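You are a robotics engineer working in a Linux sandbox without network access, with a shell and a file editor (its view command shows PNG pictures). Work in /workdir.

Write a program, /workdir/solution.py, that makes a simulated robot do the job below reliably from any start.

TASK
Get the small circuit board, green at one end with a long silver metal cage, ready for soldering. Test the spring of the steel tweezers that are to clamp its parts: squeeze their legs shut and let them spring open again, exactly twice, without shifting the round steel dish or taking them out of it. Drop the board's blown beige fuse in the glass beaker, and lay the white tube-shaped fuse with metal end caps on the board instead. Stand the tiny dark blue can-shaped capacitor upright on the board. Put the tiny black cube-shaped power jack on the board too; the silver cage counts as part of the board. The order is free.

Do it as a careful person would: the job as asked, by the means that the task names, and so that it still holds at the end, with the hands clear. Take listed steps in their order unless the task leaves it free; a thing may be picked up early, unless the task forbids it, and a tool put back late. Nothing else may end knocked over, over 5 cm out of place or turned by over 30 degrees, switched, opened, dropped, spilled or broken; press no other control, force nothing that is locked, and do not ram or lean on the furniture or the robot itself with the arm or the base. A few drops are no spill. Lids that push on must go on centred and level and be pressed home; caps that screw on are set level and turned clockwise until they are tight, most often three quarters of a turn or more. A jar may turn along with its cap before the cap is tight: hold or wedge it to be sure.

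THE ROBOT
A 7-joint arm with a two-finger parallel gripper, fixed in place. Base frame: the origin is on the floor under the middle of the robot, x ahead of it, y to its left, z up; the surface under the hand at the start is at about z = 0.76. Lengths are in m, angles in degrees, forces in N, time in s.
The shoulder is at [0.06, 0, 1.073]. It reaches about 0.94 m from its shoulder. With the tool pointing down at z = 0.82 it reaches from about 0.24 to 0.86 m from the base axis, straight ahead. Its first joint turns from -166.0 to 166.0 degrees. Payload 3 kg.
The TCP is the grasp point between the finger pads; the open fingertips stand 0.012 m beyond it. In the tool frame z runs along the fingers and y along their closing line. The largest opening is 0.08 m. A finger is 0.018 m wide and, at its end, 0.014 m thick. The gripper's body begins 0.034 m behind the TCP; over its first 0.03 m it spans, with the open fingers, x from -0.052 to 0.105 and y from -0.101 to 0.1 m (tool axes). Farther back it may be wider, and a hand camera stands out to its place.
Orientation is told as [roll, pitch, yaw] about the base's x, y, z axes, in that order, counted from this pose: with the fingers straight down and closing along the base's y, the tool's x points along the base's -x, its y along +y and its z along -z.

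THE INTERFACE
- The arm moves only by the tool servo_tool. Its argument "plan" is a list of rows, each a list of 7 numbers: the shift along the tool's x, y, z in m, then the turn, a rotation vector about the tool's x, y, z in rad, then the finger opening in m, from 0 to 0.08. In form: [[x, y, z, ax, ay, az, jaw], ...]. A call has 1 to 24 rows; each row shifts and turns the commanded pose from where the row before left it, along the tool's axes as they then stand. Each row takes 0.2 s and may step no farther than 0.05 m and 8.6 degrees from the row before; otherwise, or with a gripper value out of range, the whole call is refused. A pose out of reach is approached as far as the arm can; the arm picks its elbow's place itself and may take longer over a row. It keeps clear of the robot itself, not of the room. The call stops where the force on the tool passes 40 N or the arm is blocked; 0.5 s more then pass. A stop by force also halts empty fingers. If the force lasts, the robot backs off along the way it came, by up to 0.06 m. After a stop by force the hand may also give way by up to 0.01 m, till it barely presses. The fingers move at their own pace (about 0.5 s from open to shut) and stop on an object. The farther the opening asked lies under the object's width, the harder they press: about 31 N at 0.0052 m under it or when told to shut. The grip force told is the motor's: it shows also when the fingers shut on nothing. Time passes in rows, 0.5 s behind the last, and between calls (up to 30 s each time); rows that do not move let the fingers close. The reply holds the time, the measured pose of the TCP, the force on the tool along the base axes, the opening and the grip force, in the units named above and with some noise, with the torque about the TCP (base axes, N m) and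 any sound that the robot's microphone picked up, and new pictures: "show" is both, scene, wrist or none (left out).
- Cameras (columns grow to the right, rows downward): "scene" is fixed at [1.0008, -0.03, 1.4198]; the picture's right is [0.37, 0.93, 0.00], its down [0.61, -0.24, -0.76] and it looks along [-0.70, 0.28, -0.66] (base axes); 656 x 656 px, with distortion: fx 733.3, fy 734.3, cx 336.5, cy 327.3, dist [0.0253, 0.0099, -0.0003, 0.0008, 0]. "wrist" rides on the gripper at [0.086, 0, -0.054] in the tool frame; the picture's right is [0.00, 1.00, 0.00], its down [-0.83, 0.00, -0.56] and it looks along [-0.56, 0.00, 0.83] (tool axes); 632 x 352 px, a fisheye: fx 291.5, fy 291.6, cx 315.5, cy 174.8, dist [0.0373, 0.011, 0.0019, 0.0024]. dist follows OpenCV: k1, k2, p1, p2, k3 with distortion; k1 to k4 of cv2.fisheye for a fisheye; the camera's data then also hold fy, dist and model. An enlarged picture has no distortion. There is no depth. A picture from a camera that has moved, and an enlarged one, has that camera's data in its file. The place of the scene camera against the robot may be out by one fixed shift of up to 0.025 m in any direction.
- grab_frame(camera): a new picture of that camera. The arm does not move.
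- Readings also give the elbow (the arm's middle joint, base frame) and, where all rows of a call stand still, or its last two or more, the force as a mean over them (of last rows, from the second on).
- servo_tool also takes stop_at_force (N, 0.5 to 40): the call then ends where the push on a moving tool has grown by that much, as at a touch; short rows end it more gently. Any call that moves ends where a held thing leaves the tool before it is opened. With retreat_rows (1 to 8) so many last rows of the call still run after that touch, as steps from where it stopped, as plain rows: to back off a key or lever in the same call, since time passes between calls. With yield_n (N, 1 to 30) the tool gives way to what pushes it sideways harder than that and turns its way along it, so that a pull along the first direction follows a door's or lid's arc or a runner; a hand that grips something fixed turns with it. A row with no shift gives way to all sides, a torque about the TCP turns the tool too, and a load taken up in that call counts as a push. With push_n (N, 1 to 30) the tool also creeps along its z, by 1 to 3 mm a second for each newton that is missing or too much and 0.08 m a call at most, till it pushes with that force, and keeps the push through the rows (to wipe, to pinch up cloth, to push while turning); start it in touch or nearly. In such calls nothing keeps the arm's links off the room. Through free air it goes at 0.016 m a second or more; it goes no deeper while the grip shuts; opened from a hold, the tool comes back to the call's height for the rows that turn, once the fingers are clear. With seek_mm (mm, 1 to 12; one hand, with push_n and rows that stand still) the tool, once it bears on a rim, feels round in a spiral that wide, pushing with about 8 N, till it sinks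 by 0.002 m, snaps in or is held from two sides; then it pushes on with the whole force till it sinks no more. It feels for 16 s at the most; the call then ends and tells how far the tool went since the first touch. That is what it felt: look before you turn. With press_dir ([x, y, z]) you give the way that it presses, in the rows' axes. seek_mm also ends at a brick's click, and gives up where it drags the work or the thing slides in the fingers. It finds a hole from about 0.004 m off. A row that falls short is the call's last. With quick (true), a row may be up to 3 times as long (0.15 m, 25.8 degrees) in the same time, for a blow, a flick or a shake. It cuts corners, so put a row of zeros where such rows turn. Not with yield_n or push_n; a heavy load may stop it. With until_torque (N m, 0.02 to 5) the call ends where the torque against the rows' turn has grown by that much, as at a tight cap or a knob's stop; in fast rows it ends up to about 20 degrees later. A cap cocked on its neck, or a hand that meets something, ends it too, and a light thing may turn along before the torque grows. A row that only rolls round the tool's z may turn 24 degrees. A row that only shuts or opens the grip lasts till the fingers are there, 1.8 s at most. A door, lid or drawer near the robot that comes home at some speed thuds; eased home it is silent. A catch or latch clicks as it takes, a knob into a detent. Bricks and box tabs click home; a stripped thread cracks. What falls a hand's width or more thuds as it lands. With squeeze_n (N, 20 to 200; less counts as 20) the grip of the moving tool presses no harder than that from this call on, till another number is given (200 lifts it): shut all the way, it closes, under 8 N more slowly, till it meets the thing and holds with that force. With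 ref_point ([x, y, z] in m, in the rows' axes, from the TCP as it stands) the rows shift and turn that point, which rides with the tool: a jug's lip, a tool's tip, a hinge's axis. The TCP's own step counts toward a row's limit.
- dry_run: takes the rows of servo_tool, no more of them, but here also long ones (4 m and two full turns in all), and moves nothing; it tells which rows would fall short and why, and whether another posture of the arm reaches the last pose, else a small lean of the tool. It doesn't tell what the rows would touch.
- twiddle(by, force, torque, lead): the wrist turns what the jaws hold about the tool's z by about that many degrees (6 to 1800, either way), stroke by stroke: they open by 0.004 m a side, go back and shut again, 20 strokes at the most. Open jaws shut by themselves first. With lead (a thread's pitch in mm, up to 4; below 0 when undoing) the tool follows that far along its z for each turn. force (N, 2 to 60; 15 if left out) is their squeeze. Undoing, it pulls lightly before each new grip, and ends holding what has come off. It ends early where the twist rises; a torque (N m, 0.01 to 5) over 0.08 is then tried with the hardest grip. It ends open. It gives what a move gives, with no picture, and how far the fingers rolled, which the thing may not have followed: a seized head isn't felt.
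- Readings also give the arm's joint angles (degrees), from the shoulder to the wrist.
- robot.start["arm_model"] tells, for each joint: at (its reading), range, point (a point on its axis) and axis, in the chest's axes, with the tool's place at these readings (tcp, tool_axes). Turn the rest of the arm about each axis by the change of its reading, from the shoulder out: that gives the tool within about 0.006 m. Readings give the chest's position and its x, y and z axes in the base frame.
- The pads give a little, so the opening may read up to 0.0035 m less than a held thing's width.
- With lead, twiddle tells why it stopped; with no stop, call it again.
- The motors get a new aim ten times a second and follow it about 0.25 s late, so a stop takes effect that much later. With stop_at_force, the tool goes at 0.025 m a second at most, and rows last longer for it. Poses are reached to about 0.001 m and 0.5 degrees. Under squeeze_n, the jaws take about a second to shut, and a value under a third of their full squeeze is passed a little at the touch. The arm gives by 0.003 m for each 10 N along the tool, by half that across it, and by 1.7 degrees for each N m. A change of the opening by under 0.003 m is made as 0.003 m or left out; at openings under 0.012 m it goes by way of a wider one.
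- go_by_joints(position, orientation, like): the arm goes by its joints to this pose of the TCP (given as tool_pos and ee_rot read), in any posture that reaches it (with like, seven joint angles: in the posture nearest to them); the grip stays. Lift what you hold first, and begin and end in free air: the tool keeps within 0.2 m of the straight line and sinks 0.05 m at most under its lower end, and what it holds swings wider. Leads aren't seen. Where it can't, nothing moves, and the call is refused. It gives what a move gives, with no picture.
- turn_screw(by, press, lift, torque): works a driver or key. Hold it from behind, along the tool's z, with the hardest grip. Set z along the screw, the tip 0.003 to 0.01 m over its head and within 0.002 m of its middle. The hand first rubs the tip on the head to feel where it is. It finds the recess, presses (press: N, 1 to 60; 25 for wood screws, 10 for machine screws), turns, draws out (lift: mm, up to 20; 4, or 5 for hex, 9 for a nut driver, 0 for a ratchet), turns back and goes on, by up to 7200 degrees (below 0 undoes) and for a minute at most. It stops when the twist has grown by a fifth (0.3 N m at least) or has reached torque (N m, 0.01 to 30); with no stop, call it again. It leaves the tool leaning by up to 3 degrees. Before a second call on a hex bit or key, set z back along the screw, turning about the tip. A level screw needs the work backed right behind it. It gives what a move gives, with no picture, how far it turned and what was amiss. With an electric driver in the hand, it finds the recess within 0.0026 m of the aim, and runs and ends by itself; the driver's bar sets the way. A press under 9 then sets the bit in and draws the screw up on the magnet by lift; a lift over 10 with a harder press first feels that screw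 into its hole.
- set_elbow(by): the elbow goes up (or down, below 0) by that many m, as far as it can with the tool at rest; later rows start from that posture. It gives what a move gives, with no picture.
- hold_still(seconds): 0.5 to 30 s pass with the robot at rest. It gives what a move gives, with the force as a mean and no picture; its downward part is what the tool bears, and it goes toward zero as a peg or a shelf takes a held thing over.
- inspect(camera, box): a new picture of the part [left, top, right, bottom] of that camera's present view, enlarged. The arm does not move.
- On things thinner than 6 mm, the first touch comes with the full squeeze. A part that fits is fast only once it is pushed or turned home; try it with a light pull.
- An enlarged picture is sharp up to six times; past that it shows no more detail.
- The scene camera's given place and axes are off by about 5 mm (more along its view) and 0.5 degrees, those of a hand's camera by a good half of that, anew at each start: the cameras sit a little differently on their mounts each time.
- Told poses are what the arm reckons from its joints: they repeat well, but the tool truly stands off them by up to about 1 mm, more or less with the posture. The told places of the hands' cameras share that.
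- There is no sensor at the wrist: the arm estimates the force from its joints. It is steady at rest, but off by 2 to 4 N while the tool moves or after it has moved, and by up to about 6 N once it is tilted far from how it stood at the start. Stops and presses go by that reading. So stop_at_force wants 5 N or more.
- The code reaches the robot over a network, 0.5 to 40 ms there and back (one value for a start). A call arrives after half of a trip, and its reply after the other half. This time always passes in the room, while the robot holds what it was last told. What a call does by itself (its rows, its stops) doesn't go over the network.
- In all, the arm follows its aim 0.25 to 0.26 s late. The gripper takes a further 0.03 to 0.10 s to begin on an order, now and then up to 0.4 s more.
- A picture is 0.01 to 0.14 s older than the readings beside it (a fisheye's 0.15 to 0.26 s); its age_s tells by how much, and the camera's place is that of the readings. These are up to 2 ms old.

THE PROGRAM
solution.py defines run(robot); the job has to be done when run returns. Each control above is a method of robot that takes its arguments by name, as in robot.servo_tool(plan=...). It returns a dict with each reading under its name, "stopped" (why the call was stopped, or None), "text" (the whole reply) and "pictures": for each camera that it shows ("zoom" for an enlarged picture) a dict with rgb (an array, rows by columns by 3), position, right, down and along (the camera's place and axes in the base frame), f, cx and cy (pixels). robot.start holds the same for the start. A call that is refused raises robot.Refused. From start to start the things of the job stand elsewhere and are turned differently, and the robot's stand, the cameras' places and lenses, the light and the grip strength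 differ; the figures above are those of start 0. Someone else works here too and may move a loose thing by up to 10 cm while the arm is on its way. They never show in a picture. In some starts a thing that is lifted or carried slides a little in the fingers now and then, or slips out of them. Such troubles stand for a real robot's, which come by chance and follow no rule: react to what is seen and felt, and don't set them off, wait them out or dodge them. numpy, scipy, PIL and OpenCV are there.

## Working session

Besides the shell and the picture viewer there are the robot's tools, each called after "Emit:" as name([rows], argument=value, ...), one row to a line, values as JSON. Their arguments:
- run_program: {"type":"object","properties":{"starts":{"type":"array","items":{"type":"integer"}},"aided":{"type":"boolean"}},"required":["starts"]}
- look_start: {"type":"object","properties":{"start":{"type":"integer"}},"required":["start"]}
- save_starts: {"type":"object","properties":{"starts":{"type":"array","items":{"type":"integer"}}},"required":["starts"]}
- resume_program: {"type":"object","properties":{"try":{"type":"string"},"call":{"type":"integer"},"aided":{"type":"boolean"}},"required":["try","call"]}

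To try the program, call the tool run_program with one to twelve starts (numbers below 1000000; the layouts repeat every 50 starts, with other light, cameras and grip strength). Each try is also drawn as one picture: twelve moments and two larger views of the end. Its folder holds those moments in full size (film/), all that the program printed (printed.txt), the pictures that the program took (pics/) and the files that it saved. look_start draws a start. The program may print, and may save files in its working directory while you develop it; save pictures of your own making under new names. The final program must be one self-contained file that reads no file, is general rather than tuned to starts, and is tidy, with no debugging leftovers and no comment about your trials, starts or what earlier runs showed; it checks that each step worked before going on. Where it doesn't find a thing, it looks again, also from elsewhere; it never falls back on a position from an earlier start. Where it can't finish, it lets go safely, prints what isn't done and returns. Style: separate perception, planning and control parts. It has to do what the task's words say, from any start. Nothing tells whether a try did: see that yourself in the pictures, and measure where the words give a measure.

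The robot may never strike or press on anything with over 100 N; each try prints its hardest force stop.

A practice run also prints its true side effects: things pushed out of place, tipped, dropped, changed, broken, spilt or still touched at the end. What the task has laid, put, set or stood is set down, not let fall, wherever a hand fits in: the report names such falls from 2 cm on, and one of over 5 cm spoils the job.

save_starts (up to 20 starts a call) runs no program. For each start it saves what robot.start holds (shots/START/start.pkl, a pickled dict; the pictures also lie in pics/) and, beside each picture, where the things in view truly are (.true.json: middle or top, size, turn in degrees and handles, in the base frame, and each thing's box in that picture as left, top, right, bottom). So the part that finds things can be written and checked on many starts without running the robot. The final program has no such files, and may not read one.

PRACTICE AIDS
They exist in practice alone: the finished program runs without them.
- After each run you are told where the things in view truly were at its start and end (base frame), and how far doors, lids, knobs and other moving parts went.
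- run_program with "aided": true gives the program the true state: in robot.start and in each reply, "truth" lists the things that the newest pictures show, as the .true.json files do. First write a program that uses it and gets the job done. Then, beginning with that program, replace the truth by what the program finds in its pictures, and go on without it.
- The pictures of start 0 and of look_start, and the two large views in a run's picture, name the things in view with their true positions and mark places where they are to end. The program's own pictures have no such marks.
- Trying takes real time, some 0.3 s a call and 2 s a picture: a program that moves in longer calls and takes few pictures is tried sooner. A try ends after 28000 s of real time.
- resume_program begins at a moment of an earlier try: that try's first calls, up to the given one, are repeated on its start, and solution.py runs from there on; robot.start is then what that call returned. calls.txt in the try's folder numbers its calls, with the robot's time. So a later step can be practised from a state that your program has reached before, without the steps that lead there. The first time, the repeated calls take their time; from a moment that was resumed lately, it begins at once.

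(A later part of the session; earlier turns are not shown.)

View /workdir/v/a.png

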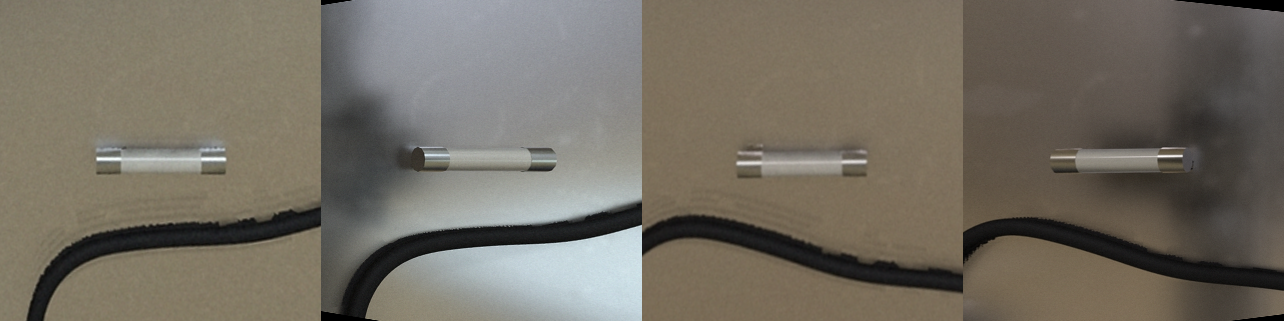

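Emit:
run_program(starts=[70,71,72,73,74,75,76,77,78,201,203,206])

```text
start 70: the program ran to its end; ended at 649 s after 328 calls; force stops 0; side effects: none; picture: runs/028_start70/film.png
truly, at the start (base frame, m): tweezers leg middle [0.547, 0.142, 0.778], turned to -0.0 degrees (shut 0.0, open 5.0); beige ceramic fuse middle [0.334, 0.391, 0.769], turned -45.0 degrees; small glass beaker middle [0.281, 0.331, 0.788], turned -125.0 degrees; blue capacitor middle [0.477, 0.429, 0.77], turned -164.0 degrees; card slot board middle [0.349, 0.377, 0.763], turned -45.0 degrees; white ceramic fuse middle [0.552, 0.486, 0.763], turned -58.0 degrees; spare power jack middle [0.385, 0.198, 0.765], turned 136.0 degrees; steel tweezers middle [0.553, 0.144, 0.778], turned -47.0 degrees; steel parts dish middle [0.561, 0.137, 0.781], turned -45.0 degrees; power resistor middle [0.61, 0.285, 0.765], turned -35.0 degrees; grey penlight cell middle [0.441, 0.455, 0.767], turned 49.0 degrees
truly, at the end (base frame, m): tweezers leg middle [0.548, 0.142, 0.778], turned to -0.0 degrees (shut 0.0, open 5.0); beige ceramic fuse middle [0.276, 0.326, 0.772], turned -37.0 degrees; small glass beaker middle [0.281, 0.331, 0.788], turned -125.0 degrees; blue capacitor middle [0.356, 0.374, 0.776], turned 140.0 degrees; card slot board middle [0.349, 0.377, 0.763], turned -45.0 degrees; white ceramic fuse middle [0.331, 0.39, 0.769], turned 0.0 degrees; spare power jack middle [0.313, 0.409, 0.771], turned -165.0 degrees; steel tweezers middle [0.553, 0.145, 0.778], turned -48.0 degrees; steel parts dish middle [0.561, 0.137, 0.781], turned -46.0 degrees; power resistor middle [0.61, 0.285, 0.765], turned -35.0 degrees
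truly, parts that move: tweezers leg turns from 0 (shut) to 5 (open) degrees: -0 at the start, -0 to 5.3 on the way, -0 at the end; solder station heat knob turns from 0 (shut) to 180 (open) degrees: 0 at the start, 0 to 0 on the way, 0 at the end; supply volts knob turns from 0 (shut) to 270 (open) degrees: 0 at the start, 0 to 0 on the way, 0 at the end; supply current limit knob turns from 0 (shut) to 270 (open) degrees: 0 at the start, 0 to 0 on the way, 0 at the end; supply power switch turns from 0 (shut) to 40 (open) degrees: -0 at the start, -0 to -0 on the way, -0 at the end
Trouble in move_part: the hand came down on something
The board is ready for soldering.

start 71: the program ran to its end; ended at 610 s after 306 calls; force stops 0; side effects: none; picture: runs/028_start71/film.png
truly, at the start (base frame, m): tweezers leg middle [0.588, 0.252, 0.778], turned to -0.0 degrees (shut 0.0, open 5.0); beige ceramic fuse middle [0.375, 0.501, 0.769], turned -45.0 degrees; small glass beaker middle [0.295, 0.352, 0.788], turned 76.0 degrees; blue capacitor middle [0.701, 0.522, 0.77], turned -101.0 degrees; card slot board middle [0.389, 0.487, 0.763], turned -45.0 degrees; white ceramic fuse middle [0.582, 0.443, 0.763], turned 82.0 degrees; spare power jack middle [0.493, 0.422, 0.765], turned -98.0 degrees; steel tweezers middle [0.594, 0.255, 0.778], turned -47.0 degrees; steel parts dish middle [0.602, 0.247, 0.781], turned -45.0 degrees; grey penlight cell middle [0.481, 0.565, 0.767], turned 49.0 degrees; power resistor middle [0.651, 0.396, 0.765], turned -35.0 degrees
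truly, at the end (base frame, m): tweezers leg middle [0.589, 0.253, 0.778], turned to -0.0 degrees (shut 0.0, open 5.0); beige ceramic fuse middle [0.29, 0.359, 0.772], turned -143.0 degrees; small glass beaker middle [0.295, 0.352, 0.788], turned 76.0 degrees; blue capacitor middle [0.387, 0.486, 0.776], turned -141.0 degrees; card slot board middle [0.39, 0.488, 0.763], turned -45.0 degrees; white ceramic fuse middle [0.37, 0.501, 0.769], turned 45.0 degrees; spare power jack middle [0.354, 0.519, 0.771], turned -75.0 degrees; steel tweezers middle [0.594, 0.255, 0.778], turned -48.0 degrees; steel parts dish middle [0.602, 0.247, 0.781], turned -46.0 degrees
truly, parts that move: tweezers leg turns from 0 (shut) to 5 (open) degrees: -0 at the start, -0 to 5.3 on the way, -0 at the end; multimeter dial turns from 0 (shut) to 144 (open) degrees: 0 at the start, 0 to 0 on the way, 0 at the end; solder station heat knob turns from 0 (shut) to 180 (open) degrees: 0 at the start, 0 to 0 on the way, 0 at the end; supply volts knob turns from 0 (shut) to 270 (open) degrees: 0 at the start, 0 to 0 on the way, 0 at the end; supply current limit knob turns from 0 (shut) to 270 (open) degrees: 0 at the start, 0 to 0 on the way, 0 at the end; supply power switch turns from 0 (shut) to 40 (open) degrees: -0 at the start, -0 to -0 on the way, -0 at the end
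The board is ready for soldering.

start 72: the program ran to its end; ended at 651 s after 334 calls; force stops 0; side effects: none; picture: runs/028_start72/film.png
truly, at the start (base frame, m): tweezers leg middle [0.745, 0.096, 0.778], turned to -0.0 degrees (shut 0.0, open 5.0); beige ceramic fuse middle [0.532, 0.345, 0.769], turned -45.0 degrees; small glass beaker middle [0.443, 0.207, 0.788], turned 160.0 degrees; blue capacitor middle [0.737, 0.343, 0.77], turned -77.0 degrees; card slot board middle [0.546, 0.33, 0.763], turned -45.0 degrees; white ceramic fuse middle [0.877, 0.204, 0.763], turned 139.0 degrees; spare power jack middle [0.522, 0.157, 0.765], turned 62.0 degrees; grey penlight cell middle [0.638, 0.408, 0.767], turned 49.0 degrees; coin cell middle [0.518, 0.472, 0.762], turned -45.0 degrees
truly, at the end (base frame, m): tweezers leg middle [0.745, 0.096, 0.778], turned to -0.0 degrees (shut 0.0, open 5.0); beige ceramic fuse middle [0.44, 0.215, 0.772], turned 25.0 degrees; small glass beaker middle [0.443, 0.207, 0.788], turned 160.0 degrees; blue capacitor middle [0.545, 0.329, 0.776], turned -133.0 degrees; card slot board middle [0.546, 0.33, 0.763], turned -45.0 degrees; white ceramic fuse middle [0.528, 0.345, 0.769], turned 45.0 degrees; spare power jack middle [0.51, 0.362, 0.771], turned -120.0 degrees
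truly, parts that move: tweezers leg turns from 0 (shut) to 5 (open) degrees: -0 at the start, -0 to 5.3 on the way, -0 at the end; multimeter dial turns from 0 (shut) to 144 (open) degrees: 0 at the start, 0 to 0 on the way, 0 at the end; supply volts knob turns from 0 (shut) to 270 (open) degrees: 0 at the start, 0 to 0 on the way, 0 at the end; supply power switch turns from 0 (shut) to 40 (open) degrees: -0 at the start, -0 to -0 on the way, -0 at the end; solder station heat knob turns from 0 (shut) to 180 (open) degrees: 0 at the start, 0 to 0 on the way, 0 at the end; supply current limit knob turns from 0 (shut) to 270 (open) degrees: 0 at the start, 0 to 0 on the way, 0 at the end; top left parts cabinet drawer slides from 0 (shut) to 125 (open) mm: 0 at the start, 0 to 0 on the way, 0 at the end; middle left parts cabinet drawer slides from 0 (shut) to 125 (open) mm: 0 at the start, 0 to 0 on the way, 0 at the end
Trouble in move_part: the jaws did not close on the white fuse
The board is ready for soldering.

start 73: the program ran to its end; ended at 952 s after 471 calls; force stops 0; side effects: none; picture: runs/028_start73/film.png
truly, at the start (base frame, m): tweezers leg middle [0.591, 0.179, 0.778], turned to -0.0 degrees (shut 0.0, open 5.0); beige ceramic fuse middle [0.378, 0.428, 0.769], turned -45.0 degrees; small glass beaker middle [0.327, 0.508, 0.788], turned -168.0 degrees; blue capacitor middle [0.719, 0.401, 0.77], turned -170.0 degrees; card slot board middle [0.392, 0.414, 0.763], turned -45.0 degrees; white ceramic fuse middle [0.699, 0.222, 0.763], turned -21.0 degrees; spare power jack middle [0.344, 0.388, 0.765], turned 43.0 degrees; steel tweezers middle [0.597, 0.181, 0.778], turned -47.0 degrees; steel parts dish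 middle [0.605, 0.173, 0.781], turned -45.0 degrees; power resistor middle [0.654, 0.322, 0.765], turned -35.0 degrees
truly, at the end (base frame, m): tweezers leg middle [0.591, 0.179, 0.778], turned to -0.0 degrees (shut 0.0, open 5.0); small glass beaker middle [0.327, 0.508, 0.788], turned -168.0 degrees; blue capacitor middle [0.392, 0.409, 0.776], turned -155.0 degrees; card slot board middle [0.393, 0.414, 0.763], turned -45.0 degrees; white ceramic fuse middle [0.373, 0.427, 0.769], turned 0.0 degrees; spare power jack middle [0.358, 0.444, 0.771], turned 90.0 degrees; grey penlight cell middle [0.484, 0.492, 0.767], turned 49.0 degrees; blue penlight cell middle [0.435, 0.541, 0.767], turned 35.0 degrees; coin cell middle [0.364, 0.555, 0.762], turned -45.0 degrees
truly, parts that move: tweezers leg turns from 0 (shut) to 5 (open) degrees: -0 at the start, -0 to 5.3 on the way, -0 at the end; multimeter dial turns from 0 (shut) to 144 (open) degrees: 0 at the start, 0 to 0 on the way, 0 at the end; brush slider slides from 0 (shut) to 19 (open) mm: 0 at the start, 0 to 0 on the way, 0 at the end; supply volts knob turns from 0 (shut) to 270 (open) degrees: 0 at the start, 0 to 0 on the way, 0 at the end; supply power switch turns from 0 (shut) to 40 (open) degrees: -0 at the start, -0 to -0 on the way, -0 at the end; supply current limit knob turns from 0 (shut) to 270 (open) degrees: 0 at the start, 0 to 0 on the way, 0 at the end; solder station heat knob turns from 0 (shut) to 180 (open) degrees: 0 at the start, 0 to 0 on the way, 0 at the end; top left parts cabinet drawer slides from 0 (shut) to 125 (open) mm: 0 at the start, 0 to 0 on the way, 0 at the end
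Lost sight of the capacitor; looking again.
The board is ready for soldering.

start 74: the program ran to its end; ended at 600 s after 305 calls; force stops 0; side effects: none; picture: runs/028_start74/film.png
truly, at the start (base frame, m): tweezers leg middle [0.524, 0.175, 0.778], turned to -0.0 degrees (shut 0.0, open 5.0); beige ceramic fuse middle [0.311, 0.424, 0.769], turned -45.0 degrees; small glass beaker middle [0.266, 0.355, 0.788], turned -18.0 degrees; blue capacitor middle [0.505, 0.286, 0.77], turned -27.0 degrees; card slot board middle [0.325, 0.41, 0.763], turned -45.0 degrees; white ceramic fuse middle [0.527, 0.418, 0.763], turned -28.0 degrees; spare power jack middle [0.437, 0.262, 0.765], turned 97.0 degrees; coin cell middle [0.297, 0.552, 0.762], turned -45.0 degrees; black test lead middle [0.061, 0.639, 0.767]; red test lead plug middle [-0.024, 0.648, 0.794], turned -46.0 degrees; spare processor chip middle [0.311, 0.601, 0.762], turned -39.0 degrees; black test probe middle [0.238, 0.675, 0.765], turned -136.0 degrees; blue penlight cell middle [0.368, 0.538, 0.767], turned 35.0 degrees; red test probe middle [0.214, 0.7, 0.765], turned -136.0 degrees; black test lead plug middle [-0.037, 0.661, 0.794], turned -46.0 degrees; red test lead middle [0.03, 0.698, 0.779]
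truly, at the end (base frame, m): tweezers leg middle [0.524, 0.175, 0.778], turned to -0.0 degrees (shut 0.0, open 5.0); beige ceramic fuse middle [0.261, 0.356, 0.772], turned -115.0 degrees; small glass beaker middle [0.266, 0.355, 0.788], turned -18.0 degrees; blue capacitor middle [0.33, 0.409, 0.776], turned 23.0 degrees; card slot board middle [0.325, 0.41, 0.763], turned -45.0 degrees; white ceramic fuse middle [0.294, 0.435, 0.769], turned 30.0 degrees; spare power jack middle [0.308, 0.421, 0.771], turned 105.0 degrees; grey penlight cell middle [0.417, 0.488, 0.767], turned 49.0 degrees; blue penlight cell middle [0.368, 0.538, 0.767], turned 35.0 degrees; coin cell middle [0.297, 0.552, 0.762], turned -45.0 degrees; spare processor chip middle [0.311, 0.601, 0.762], turned -39.0 degrees
truly, parts that move: tweezers leg turns from 0 (shut) to 5 (open) degrees: -0 at the start, -0 to 5.3 on the way, -0 at the end; multimeter dial turns from 0 (shut) to 144 (open) degrees: 0 at the start, 0 to 0 on the way, 0 at the end; brush slider slides from 0 (shut) to 19 (open) mm: 0 at the start, 0 to 0 on the way, 0 at the end; solder station heat knob turns from 0 (shut) to 180 (open) degrees: 0 at the start, 0 to 0 on the way, 0 at the end; supply volts knob turns from 0 (shut) to 270 (open) degrees: 0 at the start, 0 to 0 on the way, 0 at the end; supply current limit knob turns from 0 (shut) to 270 (open) degrees: 0 at the start, 0 to 0 on the way, 0 at the end; supply power switch turns from 0 (shut) to 40 (open) degrees: -0 at the start, -0 to -0 on the way, -0 at the end
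The board is ready for soldering.

start 75: the program ran to its end; ended at 598 s after 306 calls; force stops 0; side effects: none; picture: runs/028_start75/film.png
truly, at the start (base frame, m): tweezers leg middle [0.477, -0.287, 0.778], turned to -0.0 degrees (shut 0.0, open 5.0); beige ceramic fuse middle [0.503, 0.04, 0.769], turned -90.0 degrees; small glass beaker middle [0.407, 0.01, 0.788], turned 47.0 degrees; blue capacitor middle [0.727, -0.093, 0.77], turned -12.0 degrees; card slot board middle [0.503, 0.02, 0.763], turned -90.0 degrees; white ceramic fuse middle [0.737, -0.201, 0.763], turned -42.0 degrees; spare power jack middle [0.547, -0.098, 0.765], turned 6.0 degrees; coin cell middle [0.583, 0.14, 0.762], turned -90.0 degrees; blue penlight cell middle [0.623, 0.08, 0.767], turned -10.0 degrees; grey penlight cell middle [0.623, 0.01, 0.767], turned 4.0 degrees; spare processor chip middle [0.628, 0.165, 0.762], turned -84.0 degrees; black test lead middle [0.545, 0.409, 0.767]; black test probe middle [0.696, 0.309, 0.765], turned 179.0 degrees
truly, at the end (base frame, m): tweezers leg middle [0.478, -0.286, 0.778], turned to -0.0 degrees (shut 0.0, open 5.0); beige ceramic fuse middle [0.408, 0.01, 0.772], turned -180.0 degrees; small glass beaker middle [0.407, 0.01, 0.788], turned 47.0 degrees; blue capacitor middle [0.499, 0.012, 0.776], turned 38.0 degrees; card slot board middle [0.503, 0.02, 0.763], turned -90.0 degrees; white ceramic fuse middle [0.499, 0.042, 0.769], turned -15.0 degrees; spare power jack middle [0.501, 0.066, 0.771], turned 60.0 degrees; grey penlight cell middle [0.623, 0.01, 0.767], turned 4.0 degrees; blue penlight cell middle [0.623, 0.08, 0.767], turned -10.0 degrees; coin cell middle [0.583, 0.14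, 0.762], turned -90.0 degrees; spare processor chip middle [0.628, 0.165, 0.762], turned -84.0 degrees
truly, parts that move: tweezers leg turns from 0 (shut) to 5 (open) degrees: -0 at the start, -0 to 5.3 on the way, -0 at the end; multimeter dial turns from 0 (shut) to 144 (open) degrees: 0 at the start, 0 to 0 on the way, 0 at the end; brush slider slides from 0 (shut) to 19 (open) mm: 0 at the start, 0 to 0 on the way, 0 at the end; solder station heat knob turns from 0 (shut) to 180 (open) degrees: 0 at the start, 0 to 0 on the way, 0 at the end; supply volts knob turns from 0 (shut) to 270 (open) degrees: 0 at the start, 0 to 0 on the way, 0 at the end; supply current limit knob turns from 0 (shut) to 270 (open) degrees: 0 at the start, 0 to 0 on the way, 0 at the end; supply power switch turns from 0 (shut) to 40 (open) degrees: -0 at the start, -0 to -0 on the way, -0 at the end
The board is ready for soldering.

start 76: the program ran to its end; ended at 620 s after 310 calls; force stops 0; side effects: none; picture: runs/028_start76/film.png
truly, at the start (base frame, m): tweezers leg middle [0.54, -0.237, 0.778], turned to -0.0 degrees (shut 0.0, open 5.0); beige ceramic fuse middle [0.566, 0.09, 0.769], turned -90.0 degrees; small glass beaker middle [0.47, 0.084, 0.788], turned 114.0 degrees; blue capacitor middle [0.719, -0.309, 0.77], turned 75.0 degrees; card slot board middle [0.566, 0.07, 0.763], turned -90.0 degrees; white ceramic fuse middle [0.757, 0.068, 0.763], turned -17.0 degrees; spare power jack middle [0.572, -0.045, 0.765], turned 105.0 degrees; steel tweezers middle [0.546, -0.239, 0.778], turned -92.0 degrees; steel parts dish middle [0.546, -0.25, 0.781], turned -90.0 degrees; power resistor middle [0.686, -0.18, 0.765], turned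 -80.0 degrees
truly, at the end (base frame, m): tweezers leg middle [0.541, -0.237, 0.778], turned to -0.0 degrees (shut 0.0, open 5.0); small glass beaker middle [0.47, 0.084, 0.788], turned 114.0 degrees; blue capacitor middle [0.563, 0.062, 0.776], turned 40.0 degrees; card slot board middle [0.566, 0.07, 0.763], turned -90.0 degrees; white ceramic fuse middle [0.562, 0.093, 0.769], turned 180.0 degrees; spare power jack middle [0.563, 0.121, 0.771], turned 150.0 degrees; steel tweezers middle [0.546, -0.239, 0.778], turned -93.0 degrees; steel parts dish middle [0.546, -0.25, 0.781], turned -91.0 degrees; power resistor middle [0.686, -0.18, 0.765], turned -80.0 degrees
truly, parts that move: tweezers leg turns from 0 (shut) to 5 (open) degrees: -0 at the start, -0 to 5.3 on the way, -0 at the end; supply volts knob turns from 0 (shut) to 270 (open) degrees: 0 at the start, 0 to 0 on the way, 0 at the end; supply current limit knob turns from 0 (shut) to 270 (open) degrees: 0 at the start, 0 to 0 on the way, 0 at the end; supply power switch turns from 0 (shut) to 40 (open) degrees: -0 at the start, -0 to -0 on the way, -0 at the end; solder station heat knob turns from 0 (shut) to 180 (open) degrees: 0 at the start, 0 to 0 on the way, 0 at the end; top left parts cabinet drawer slides from 0 (shut) to 125 (open) mm: 0 at the start, 0 to 0 on the way, 0 at the end
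The board is ready for soldering.

start 77: the program ran to its end; ended at 682 s after 331 calls; force stops 0; side effects: none; picture: runs/028_start77/film.png
truly, at the start (base frame, m): tweezers leg middle [0.494, -0.402, 0.778], turned to -0.0 degrees (shut 0.0, open 5.0); beige ceramic fuse middle [0.52, -0.075, 0.769], turned -90.0 degrees; small glass beaker middle [0.54, 0.136, 0.788], turned 175.0 degrees; blue capacitor middle [0.729, -0.226, 0.77], turned -15.0 degrees; card slot board middle [0.52, -0.095, 0.763], turned -90.0 degrees; white ceramic fuse middle [0.747, -0.378, 0.763], turned 139.0 degrees; spare power jack middle [0.435, -0.161, 0.765], turned -3.0 degrees; black test lead middle [0.495, 0.409, 0.767]; black test probe middle [0.646, 0.309, 0.765], turned 179.0 degrees; red test lead plug middle [0.441, 0.475, 0.794], turned -91.0 degrees; red test probe middle [0.646, 0.344, 0.765], turned 179.0 degrees; black test lead plug middle [0.441, 0.494, 0.794], turned -91.0 degrees; red test lead middle [0.515, 0.472, 0.779]; coin cell middle [0.6, 0.025, 0.762], turned -90.0 degrees; multimeter dial middle [0.487, 0.495, 0.79], turned to 0.0 degrees (shut 0.0, open 144.0); spare processor chip middle [0.645, 0.05, 0.762], turned -84.0 degrees
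truly, at the end (base frame, m): tweezers leg middle [0.495, -0.401, 0.778], turned to -0.0 degrees (shut 0.0, open 5.0); beige ceramic fuse middle [0.542, 0.137, 0.772], turned 15.0 degrees; small glass beaker middle [0.54, 0.136, 0.788], turned 175.0 degrees; blue capacitor middle [0.517, -0.095, 0.776], turned -40.0 degrees; card slot board middle [0.52, -0.095, 0.763], turned -90.0 degrees; white ceramic fuse middle [0.517, -0.071, 0.769], turned 0.0 degrees; spare power jack middle [0.518, -0.047, 0.771], turned -75.0 degrees; coin cell middle [0.6, 0.025, 0.762], turned -90.0 degrees; blue penlight cell middle [0.64, -0.035, 0.767], turned -10.0 degrees; grey penlight cell middle [0.64, -0.105, 0.767], turned 4.0 degrees; spare processor chip middle [0.645, 0.05, 0.762], turned -84.0 degrees; supply volts knob middle [0.773, -0.205, 0.826], turned to 0.0 degrees (shut 0.0, open 270.0)
truly, parts that move: tweezers leg turns from 0 (shut) to 5 (open) degrees: -0 at the start, -0 to 5.3 on the way, -0 at the end; multimeter dial turns from 0 (shut) to 144 (open) degrees: 0 at the start, 0 to 0 on the way, 0 at the end; solder station heat knob turns from 0 (shut) to 180 (open) degrees: 0 at the start, 0 to 0 on the way, 0 at the end; supply volts knob turns from 0 (shut) to 270 (open) degrees: 0 at the start, 0 to 0 on the way, 0 at the end; supply current limit knob turns from 0 (shut) to 270 (open) degrees: 0 at the start, 0 to 0 on the way, 0 at the end; supply power switch turns from 0 (shut) to 40 (open) degrees: -0 at the start, -0 to -0 on the way, -0 at the end; top left parts cabinet drawer slides from 0 (shut) to 125 (open) mm: 0 at the start, 0 to 0 on the way, 0 at the end; middle left parts cabinet drawer slides from 0 (shut) to 125 (open) mm: 0 at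 the start, 0 to 0 on the way, 0 at the end
Lost sight of the capacitor; looking again.
The board is ready for soldering.

start 78: the program ran to its end; ended at 631 s after 312 calls; force stops 0; side effects: none; picture: runs/028_start78/film.png
truly, at the start (base frame, m): tweezers leg middle [0.544, -0.209, 0.778], turned to -0.0 degrees (shut 0.0, open 5.0); beige ceramic fuse middle [0.57, 0.118, 0.769], turned -90.0 degrees; small glass beaker middle [0.378, 0.032, 0.788], turned 120.0 degrees; blue capacitor middle [0.678, 0.032, 0.77], turned 106.0 degrees; card slot board middle [0.57, 0.098, 0.763], turned -90.0 degrees; white ceramic fuse middle [0.781, -0.218, 0.763], turned -121.0 degrees; spare power jack middle [0.429, 0.098, 0.765], turned 111.0 degrees; steel tweezers middle [0.55, -0.211, 0.778], turned -92.0 degrees; steel parts dish middle [0.55, -0.222, 0.781], turned -90.0 degrees; power resistor middle [0.69, -0.152, 0.765], turned -80.0 degrees
truly, at the end (base frame, m): tweezers leg middle [0.545, -0.209, 0.778], turned to -0.0 degrees (shut 0.0, open 5.0); beige ceramic fuse middle [0.378, 0.041, 0.772], turned -178.0 degrees; small glass beaker middle [0.378, 0.032, 0.788], turned 120.0 degrees; blue capacitor middle [0.566, 0.096, 0.776], turned 162.0 degrees; card slot board middle [0.57, 0.098, 0.763], turned -90.0 degrees; white ceramic fuse middle [0.564, 0.124, 0.769], turned 150.0 degrees; spare power jack middle [0.566, 0.145, 0.771], turned 150.0 degrees; steel tweezers middle [0.551, -0.211, 0.778], turned -94.0 degrees; steel parts dish middle [0.551, -0.222, 0.781], turned -91.0 degrees; grey penlight cell middle [0.69, 0.088, 0.767], turned 4.0 degrees; power resistor middle [0.69, -0.152, 0.765], turned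 -80.0 degrees
truly, parts that move: tweezers leg turns from 0 (shut) to 5 (open) degrees: -0 at the start, -0 to 5.3 on the way, -0 at the end; multimeter dial turns from 0 (shut) to 144 (open) degrees: 0 at the start, 0 to 0 on the way, 0 at the end; brush slider slides from 0 (shut) to 19 (open) mm: 0 at the start, 0 to 0 on the way, 0 at the end; supply volts knob turns from 0 (shut) to 270 (open) degrees: 0 at the start, 0 to 0 on the way, 0 at the end; supply power switch turns from 0 (shut) to 40 (open) degrees: -0 at the start, -0 to -0 on the way, -0 at the end; supply current limit knob turns from 0 (shut) to 270 (open) degrees: 0 at the start, 0 to 0 on the way, 0 at the end; solder station heat knob turns from 0 (shut) to 180 (open) degrees: 0 at the start, 0 to 0 on the way, 0 at the end
The board is ready for soldering.

start 201: the program ran to its end; ended at 607 s after 307 calls; force stops 0; side effects: none; picture: runs/028_start201/film.png
truly, at the start (base frame, m): tweezers leg middle [0.66, 0.11, 0.778], turned to -0.0 degrees (shut 0.0, open 5.0); beige ceramic fuse middle [0.447, 0.359, 0.769], turned -45.0 degrees; small glass beaker middle [0.192, 0.347, 0.788], turned -58.0 degrees; blue capacitor middle [0.657, 0.304, 0.77], turned 102.0 degrees; card slot board middle [0.461, 0.345, 0.763], turned -45.0 degrees; white ceramic fuse middle [0.479, 0.418, 0.763], turned -166.0 degrees; spare power jack middle [0.608, 0.249, 0.765], turned 105.0 degrees; steel tweezers middle [0.666, 0.113, 0.778], turned -47.0 degrees; steel parts dish middle [0.673, 0.105, 0.781], turned -45.0 degrees
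truly, at the end (base frame, m): tweezers leg middle [0.66, 0.111, 0.778], turned to -0.0 degrees (shut 0.0, open 5.0); beige ceramic fuse middle [0.188, 0.35, 0.772], turned -119.0 degrees; small glass beaker middle [0.192, 0.347, 0.788], turned -58.0 degrees; blue capacitor middle [0.459, 0.343, 0.776], turned 47.0 degrees; card slot board middle [0.461, 0.345, 0.763], turned -45.0 degrees; white ceramic fuse middle [0.442, 0.359, 0.769], turned -135.0 degrees; spare power jack middle [0.424, 0.378, 0.771], turned -30.0 degrees; coin cell middle [0.433, 0.487, 0.762], turned -45.0 degrees; blue penlight cell middle [0.503, 0.473, 0.767], turned 35.0 degrees; spare processor chip middle [0.447, 0.536, 0.762], turned -39.0 degrees; grey penlight cell middle [0.553, 0.423, 0.767], turned 49.0 degrees
truly, parts that move: tweezers leg turns from 0 (shut) to 5 (open) degrees: -0 at the start, -0 to 5.3 on the way, -0 at the end; multimeter dial turns from 0 (shut) to 144 (open) degrees: 0 at the start, 0 to 0 on the way, 0 at the end; brush slider slides from 0 (shut) to 19 (open) mm: 0 at the start, 0 to 0 on the way, 0 at the end; solder station heat knob turns from 0 (shut) to 180 (open) degrees: 0 at the start, 0 to 0 on the way, 0 at the end; supply volts knob turns from 0 (shut) to 270 (open) degrees: 0 at the start, 0 to 0 on the way, 0 at the end; supply current limit knob turns from 0 (shut) to 270 (open) degrees: 0 at the start, 0 to 0 on the way, 0 at the end; supply power switch turns from 0 (shut) to 40 (open) degrees: -0 at the start, -0 to -0 on the way, -0 at the end
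The board is ready for soldering.

start 203: the program ran to its end; ended at 611 s after 311 calls; force stops 0; side effects: none; picture: runs/028_start203/film.png
truly, at the start (base frame, m): tweezers leg middle [0.581, 0.19, 0.778], turned to -0.0 degrees (shut 0.0, open 5.0); beige ceramic fuse middle [0.368, 0.439, 0.769], turned -45.0 degrees; small glass beaker middle [0.204, 0.343, 0.788], turned -82.0 degrees; blue capacitor middle [0.614, 0.295, 0.77], turned 66.0 degrees; card slot board middle [0.382, 0.424, 0.763], turned -45.0 degrees; white ceramic fuse middle [0.462, 0.586, 0.763], turned 159.0 degrees; spare power jack middle [0.326, 0.23, 0.765], turned 93.0 degrees; coin cell middle [0.353, 0.566, 0.762], turned -45.0 degrees; blue penlight cell middle [0.424, 0.552, 0.767], turned 35.0 degrees; grey penlight cell middle [0.474, 0.502, 0.767], turned 49.0 degrees; spare processor chip middle [0.367, 0.615, 0.762], turned -39.0 degrees; black test probe middle [0.309, 0.675, 0.765], turned -136.0 degrees; black test lead middle [0.131, 0.639, 0.767]; red test probe middle [0.284, 0.7, 0.765], turned -136.0 degrees; red test lead plug middle [0.047, 0.648, 0.794], turned -46.0 degrees; red test lead middle [0.1, 0.698, 0.779]
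truly, at the end (base frame, m): tweezers leg middle [0.581, 0.19, 0.778], turned to -0.0 degrees (shut 0.0, open 5.0); beige ceramic fuse middle [0.203, 0.344, 0.772], turned -125.0 degrees; small glass beaker middle [0.204, 0.343, 0.788], turned -82.0 degrees; blue capacitor middle [0.381, 0.42, 0.776], turned 121.0 degrees; card slot board middle [0.381, 0.424, 0.763], turned -45.0 degrees; white ceramic fuse middle [0.364, 0.44, 0.769], turned -135.0 degrees; spare power jack middle [0.346, 0.455, 0.771], turned -150.0 degrees; coin cell middle [0.353, 0.566, 0.762], turned -45.0 degrees; blue penlight cell middle [0.424, 0.552, 0.767], turned 35.0 degrees; grey penlight cell middle [0.474, 0.502, 0.767], turned 49.0 degrees; spare processor chip middle [0.367, 0.615, 0.762], turned -39.0 degrees
truly, parts that move: tweezers leg turns from 0 (shut) to 5 (open) degrees: -0 at the start, -0 to 5.3 on the way, -0 at the end; multimeter dial turns from 0 (shut) to 144 (open) degrees: 0 at the start, 0 to 0 on the way, 0 at the end; brush slider slides from 0 (shut) to 19 (open) mm: 0 at the start, 0 to 0 on the way, 0 at the end; solder station heat knob turns from 0 (shut) to 180 (open) degrees: 0 at the start, 0 to 0 on the way, 0 at the end; supply volts knob turns from 0 (shut) to 270 (open) degrees: 0 at the start, 0 to 0 on the way, 0 at the end; supply current limit knob turns from 0 (shut) to 270 (open) degrees: 0 at the start, 0 to 0 on the way, 0 at the end; supply power switch turns from 0 (shut) to 40 (open) degrees: -0 at the start, -0 to -0 on the way, -0 at the end
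The board is ready for soldering.

start 206: the program ran to its end; ended at 605 s after 307 calls; force stops 0; side effects: none; picture: runs/028_start206/film.png
truly, at the start (base frame, m): tweezers leg middle [0.658, 0.112, 0.778], turned to -0.0 degrees (shut 0.0, open 5.0); beige ceramic fuse middle [0.445, 0.361, 0.769], turned -45.0 degrees; small glass beaker middle [0.363, 0.49, 0.788], turned 26.0 degrees; blue capacitor middle [0.597, 0.397, 0.77], turned -102.0 degrees; card slot board middle [0.459, 0.347, 0.763], turned -45.0 degrees; white ceramic fuse middle [0.718, 0.344, 0.763], turned 93.0 degrees; spare power jack middle [0.349, 0.226, 0.765], turned -150.0 degrees; coin cell middle [0.431, 0.488, 0.762], turned -45.0 degrees; spare processor chip middle [0.445, 0.538, 0.762], turned -39.0 degrees; black test probe middle [0.238, 0.746, 0.765], turned -136.0 degrees; blue penlight cell middle [0.502, 0.474, 0.767], turned 35.0 degrees; black test lead middle [0.06, 0.709, 0.767]; red test probe middle [0.213, 0.771, 0.765], turned -136.0 degrees; soldering iron cord middle [0.528, 0.599, 0.766]; grey penlight cell middle [0.552, 0.425, 0.767], turned 49.0 degrees; red test lead plug middle [-0.024, 0.718, 0.794], turned -46.0 degrees
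truly, at the end (base frame, m): tweezers leg middle [0.658, 0.112, 0.778], turned to -0.0 degrees (shut 0.0, open 5.0); small glass beaker middle [0.363, 0.49, 0.788], turned 26.0 degrees; blue capacitor middle [0.456, 0.345, 0.776], turned -167.0 degrees; card slot board middle [0.46, 0.347, 0.763], turned -45.0 degrees; white ceramic fuse middle [0.44, 0.359, 0.769], turned 46.0 degrees; spare power jack middle [0.422, 0.38, 0.771], turned 150.0 degrees; coin cell middle [0.431, 0.488, 0.762], turned -45.0 degrees; blue penlight cell middle [0.502, 0.474, 0.767], turned 35.0 degrees; grey penlight cell middle [0.552, 0.425, 0.767], turned 49.0 degrees; spare processor chip middle [0.445, 0.538, 0.762], turned -39.0 degrees
truly, parts that move: tweezers leg turns from 0 (shut) to 5 (open) degrees: -0 at the start, -0 to 5.3 on the way, -0 at the end; multimeter dial turns from 0 (shut) to 144 (open) degrees: 0 at the start, 0 to 0 on the way, 0 at the end; brush slider slides from 0 (shut) to 19 (open) mm: 0 at the start, 0 to 0 on the way, 0 at the end; solder station heat knob turns from 0 (shut) to 180 (open) degrees: 0 at the start, 0 to 0 on the way, 0 at the end; supply volts knob turns from 0 (shut) to 270 (open) degrees: 0 at the start, 0 to 0 on the way, 0 at the end; supply current limit knob turns from 0 (shut) to 270 (open) degrees: 0 at the start, 0 to 0 on the way, 0 at the end; supply power switch turns from 0 (shut) to 40 (open) degrees: -0 at the start, -0 to -0 on the way, -0 at the end; top left parts cabinet drawer slides from 0 (shut) to 125 (open) mm: 0 at the start, 0 to 0 on the way, 0 at the end
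The board is ready for soldering.
```

```bash
cd /workdir; ls; wc -l src/*.py solution.py; cat build.sh
```

```text
__pycache__
acc.py
bm.py
bm1.py
bm2.py
bm3.py
bm4.py
bm5.py
bm6.py
bm7.py
build.sh
cal0.py
cal1.py
collect.py
devlib.py
ds.py
edit.py
fl.py
lg.sh
mounts.pkl
mounts0.pkl
pics
runs
shortlog.sh
shots
solution.py
src
src_v1
src_v2
src_v3
start0
stats.py
t1.py
t10.py
t11.py
t12.py
t13.py
t14.py
t15.py
t16.py
t17.py
t18.py
t19.py
t2.py
t20.py
t21.py
t22.py
t23.py
t24.py
t25.py
t3.py
t4.py
t5.py
t6.py
t7.py
t8.py
t9.py
tail_collect.py
tail_env.py
tail_rel.py
tail_tip.py
tools.py
v
    64 src/dev_tail.py
   134 src/p0_head.py
   497 src/p1_perception.py
   431 src/p2_planning.py
   154 src/p3_control.py
   455 src/p4_job.py
  1735 solution.py
  3470 total
#!/bin/bash
cd /workdir; cat src/p0_head.py src/p1_perception.py src/p2_planning.py src/p3_control.py src/p4_job.py > solution.py
[ "$1" = dev ] && cat src/dev_tail.py $2 >> solution.py
python -m py_compile solution.py && wc -l solution.py
```

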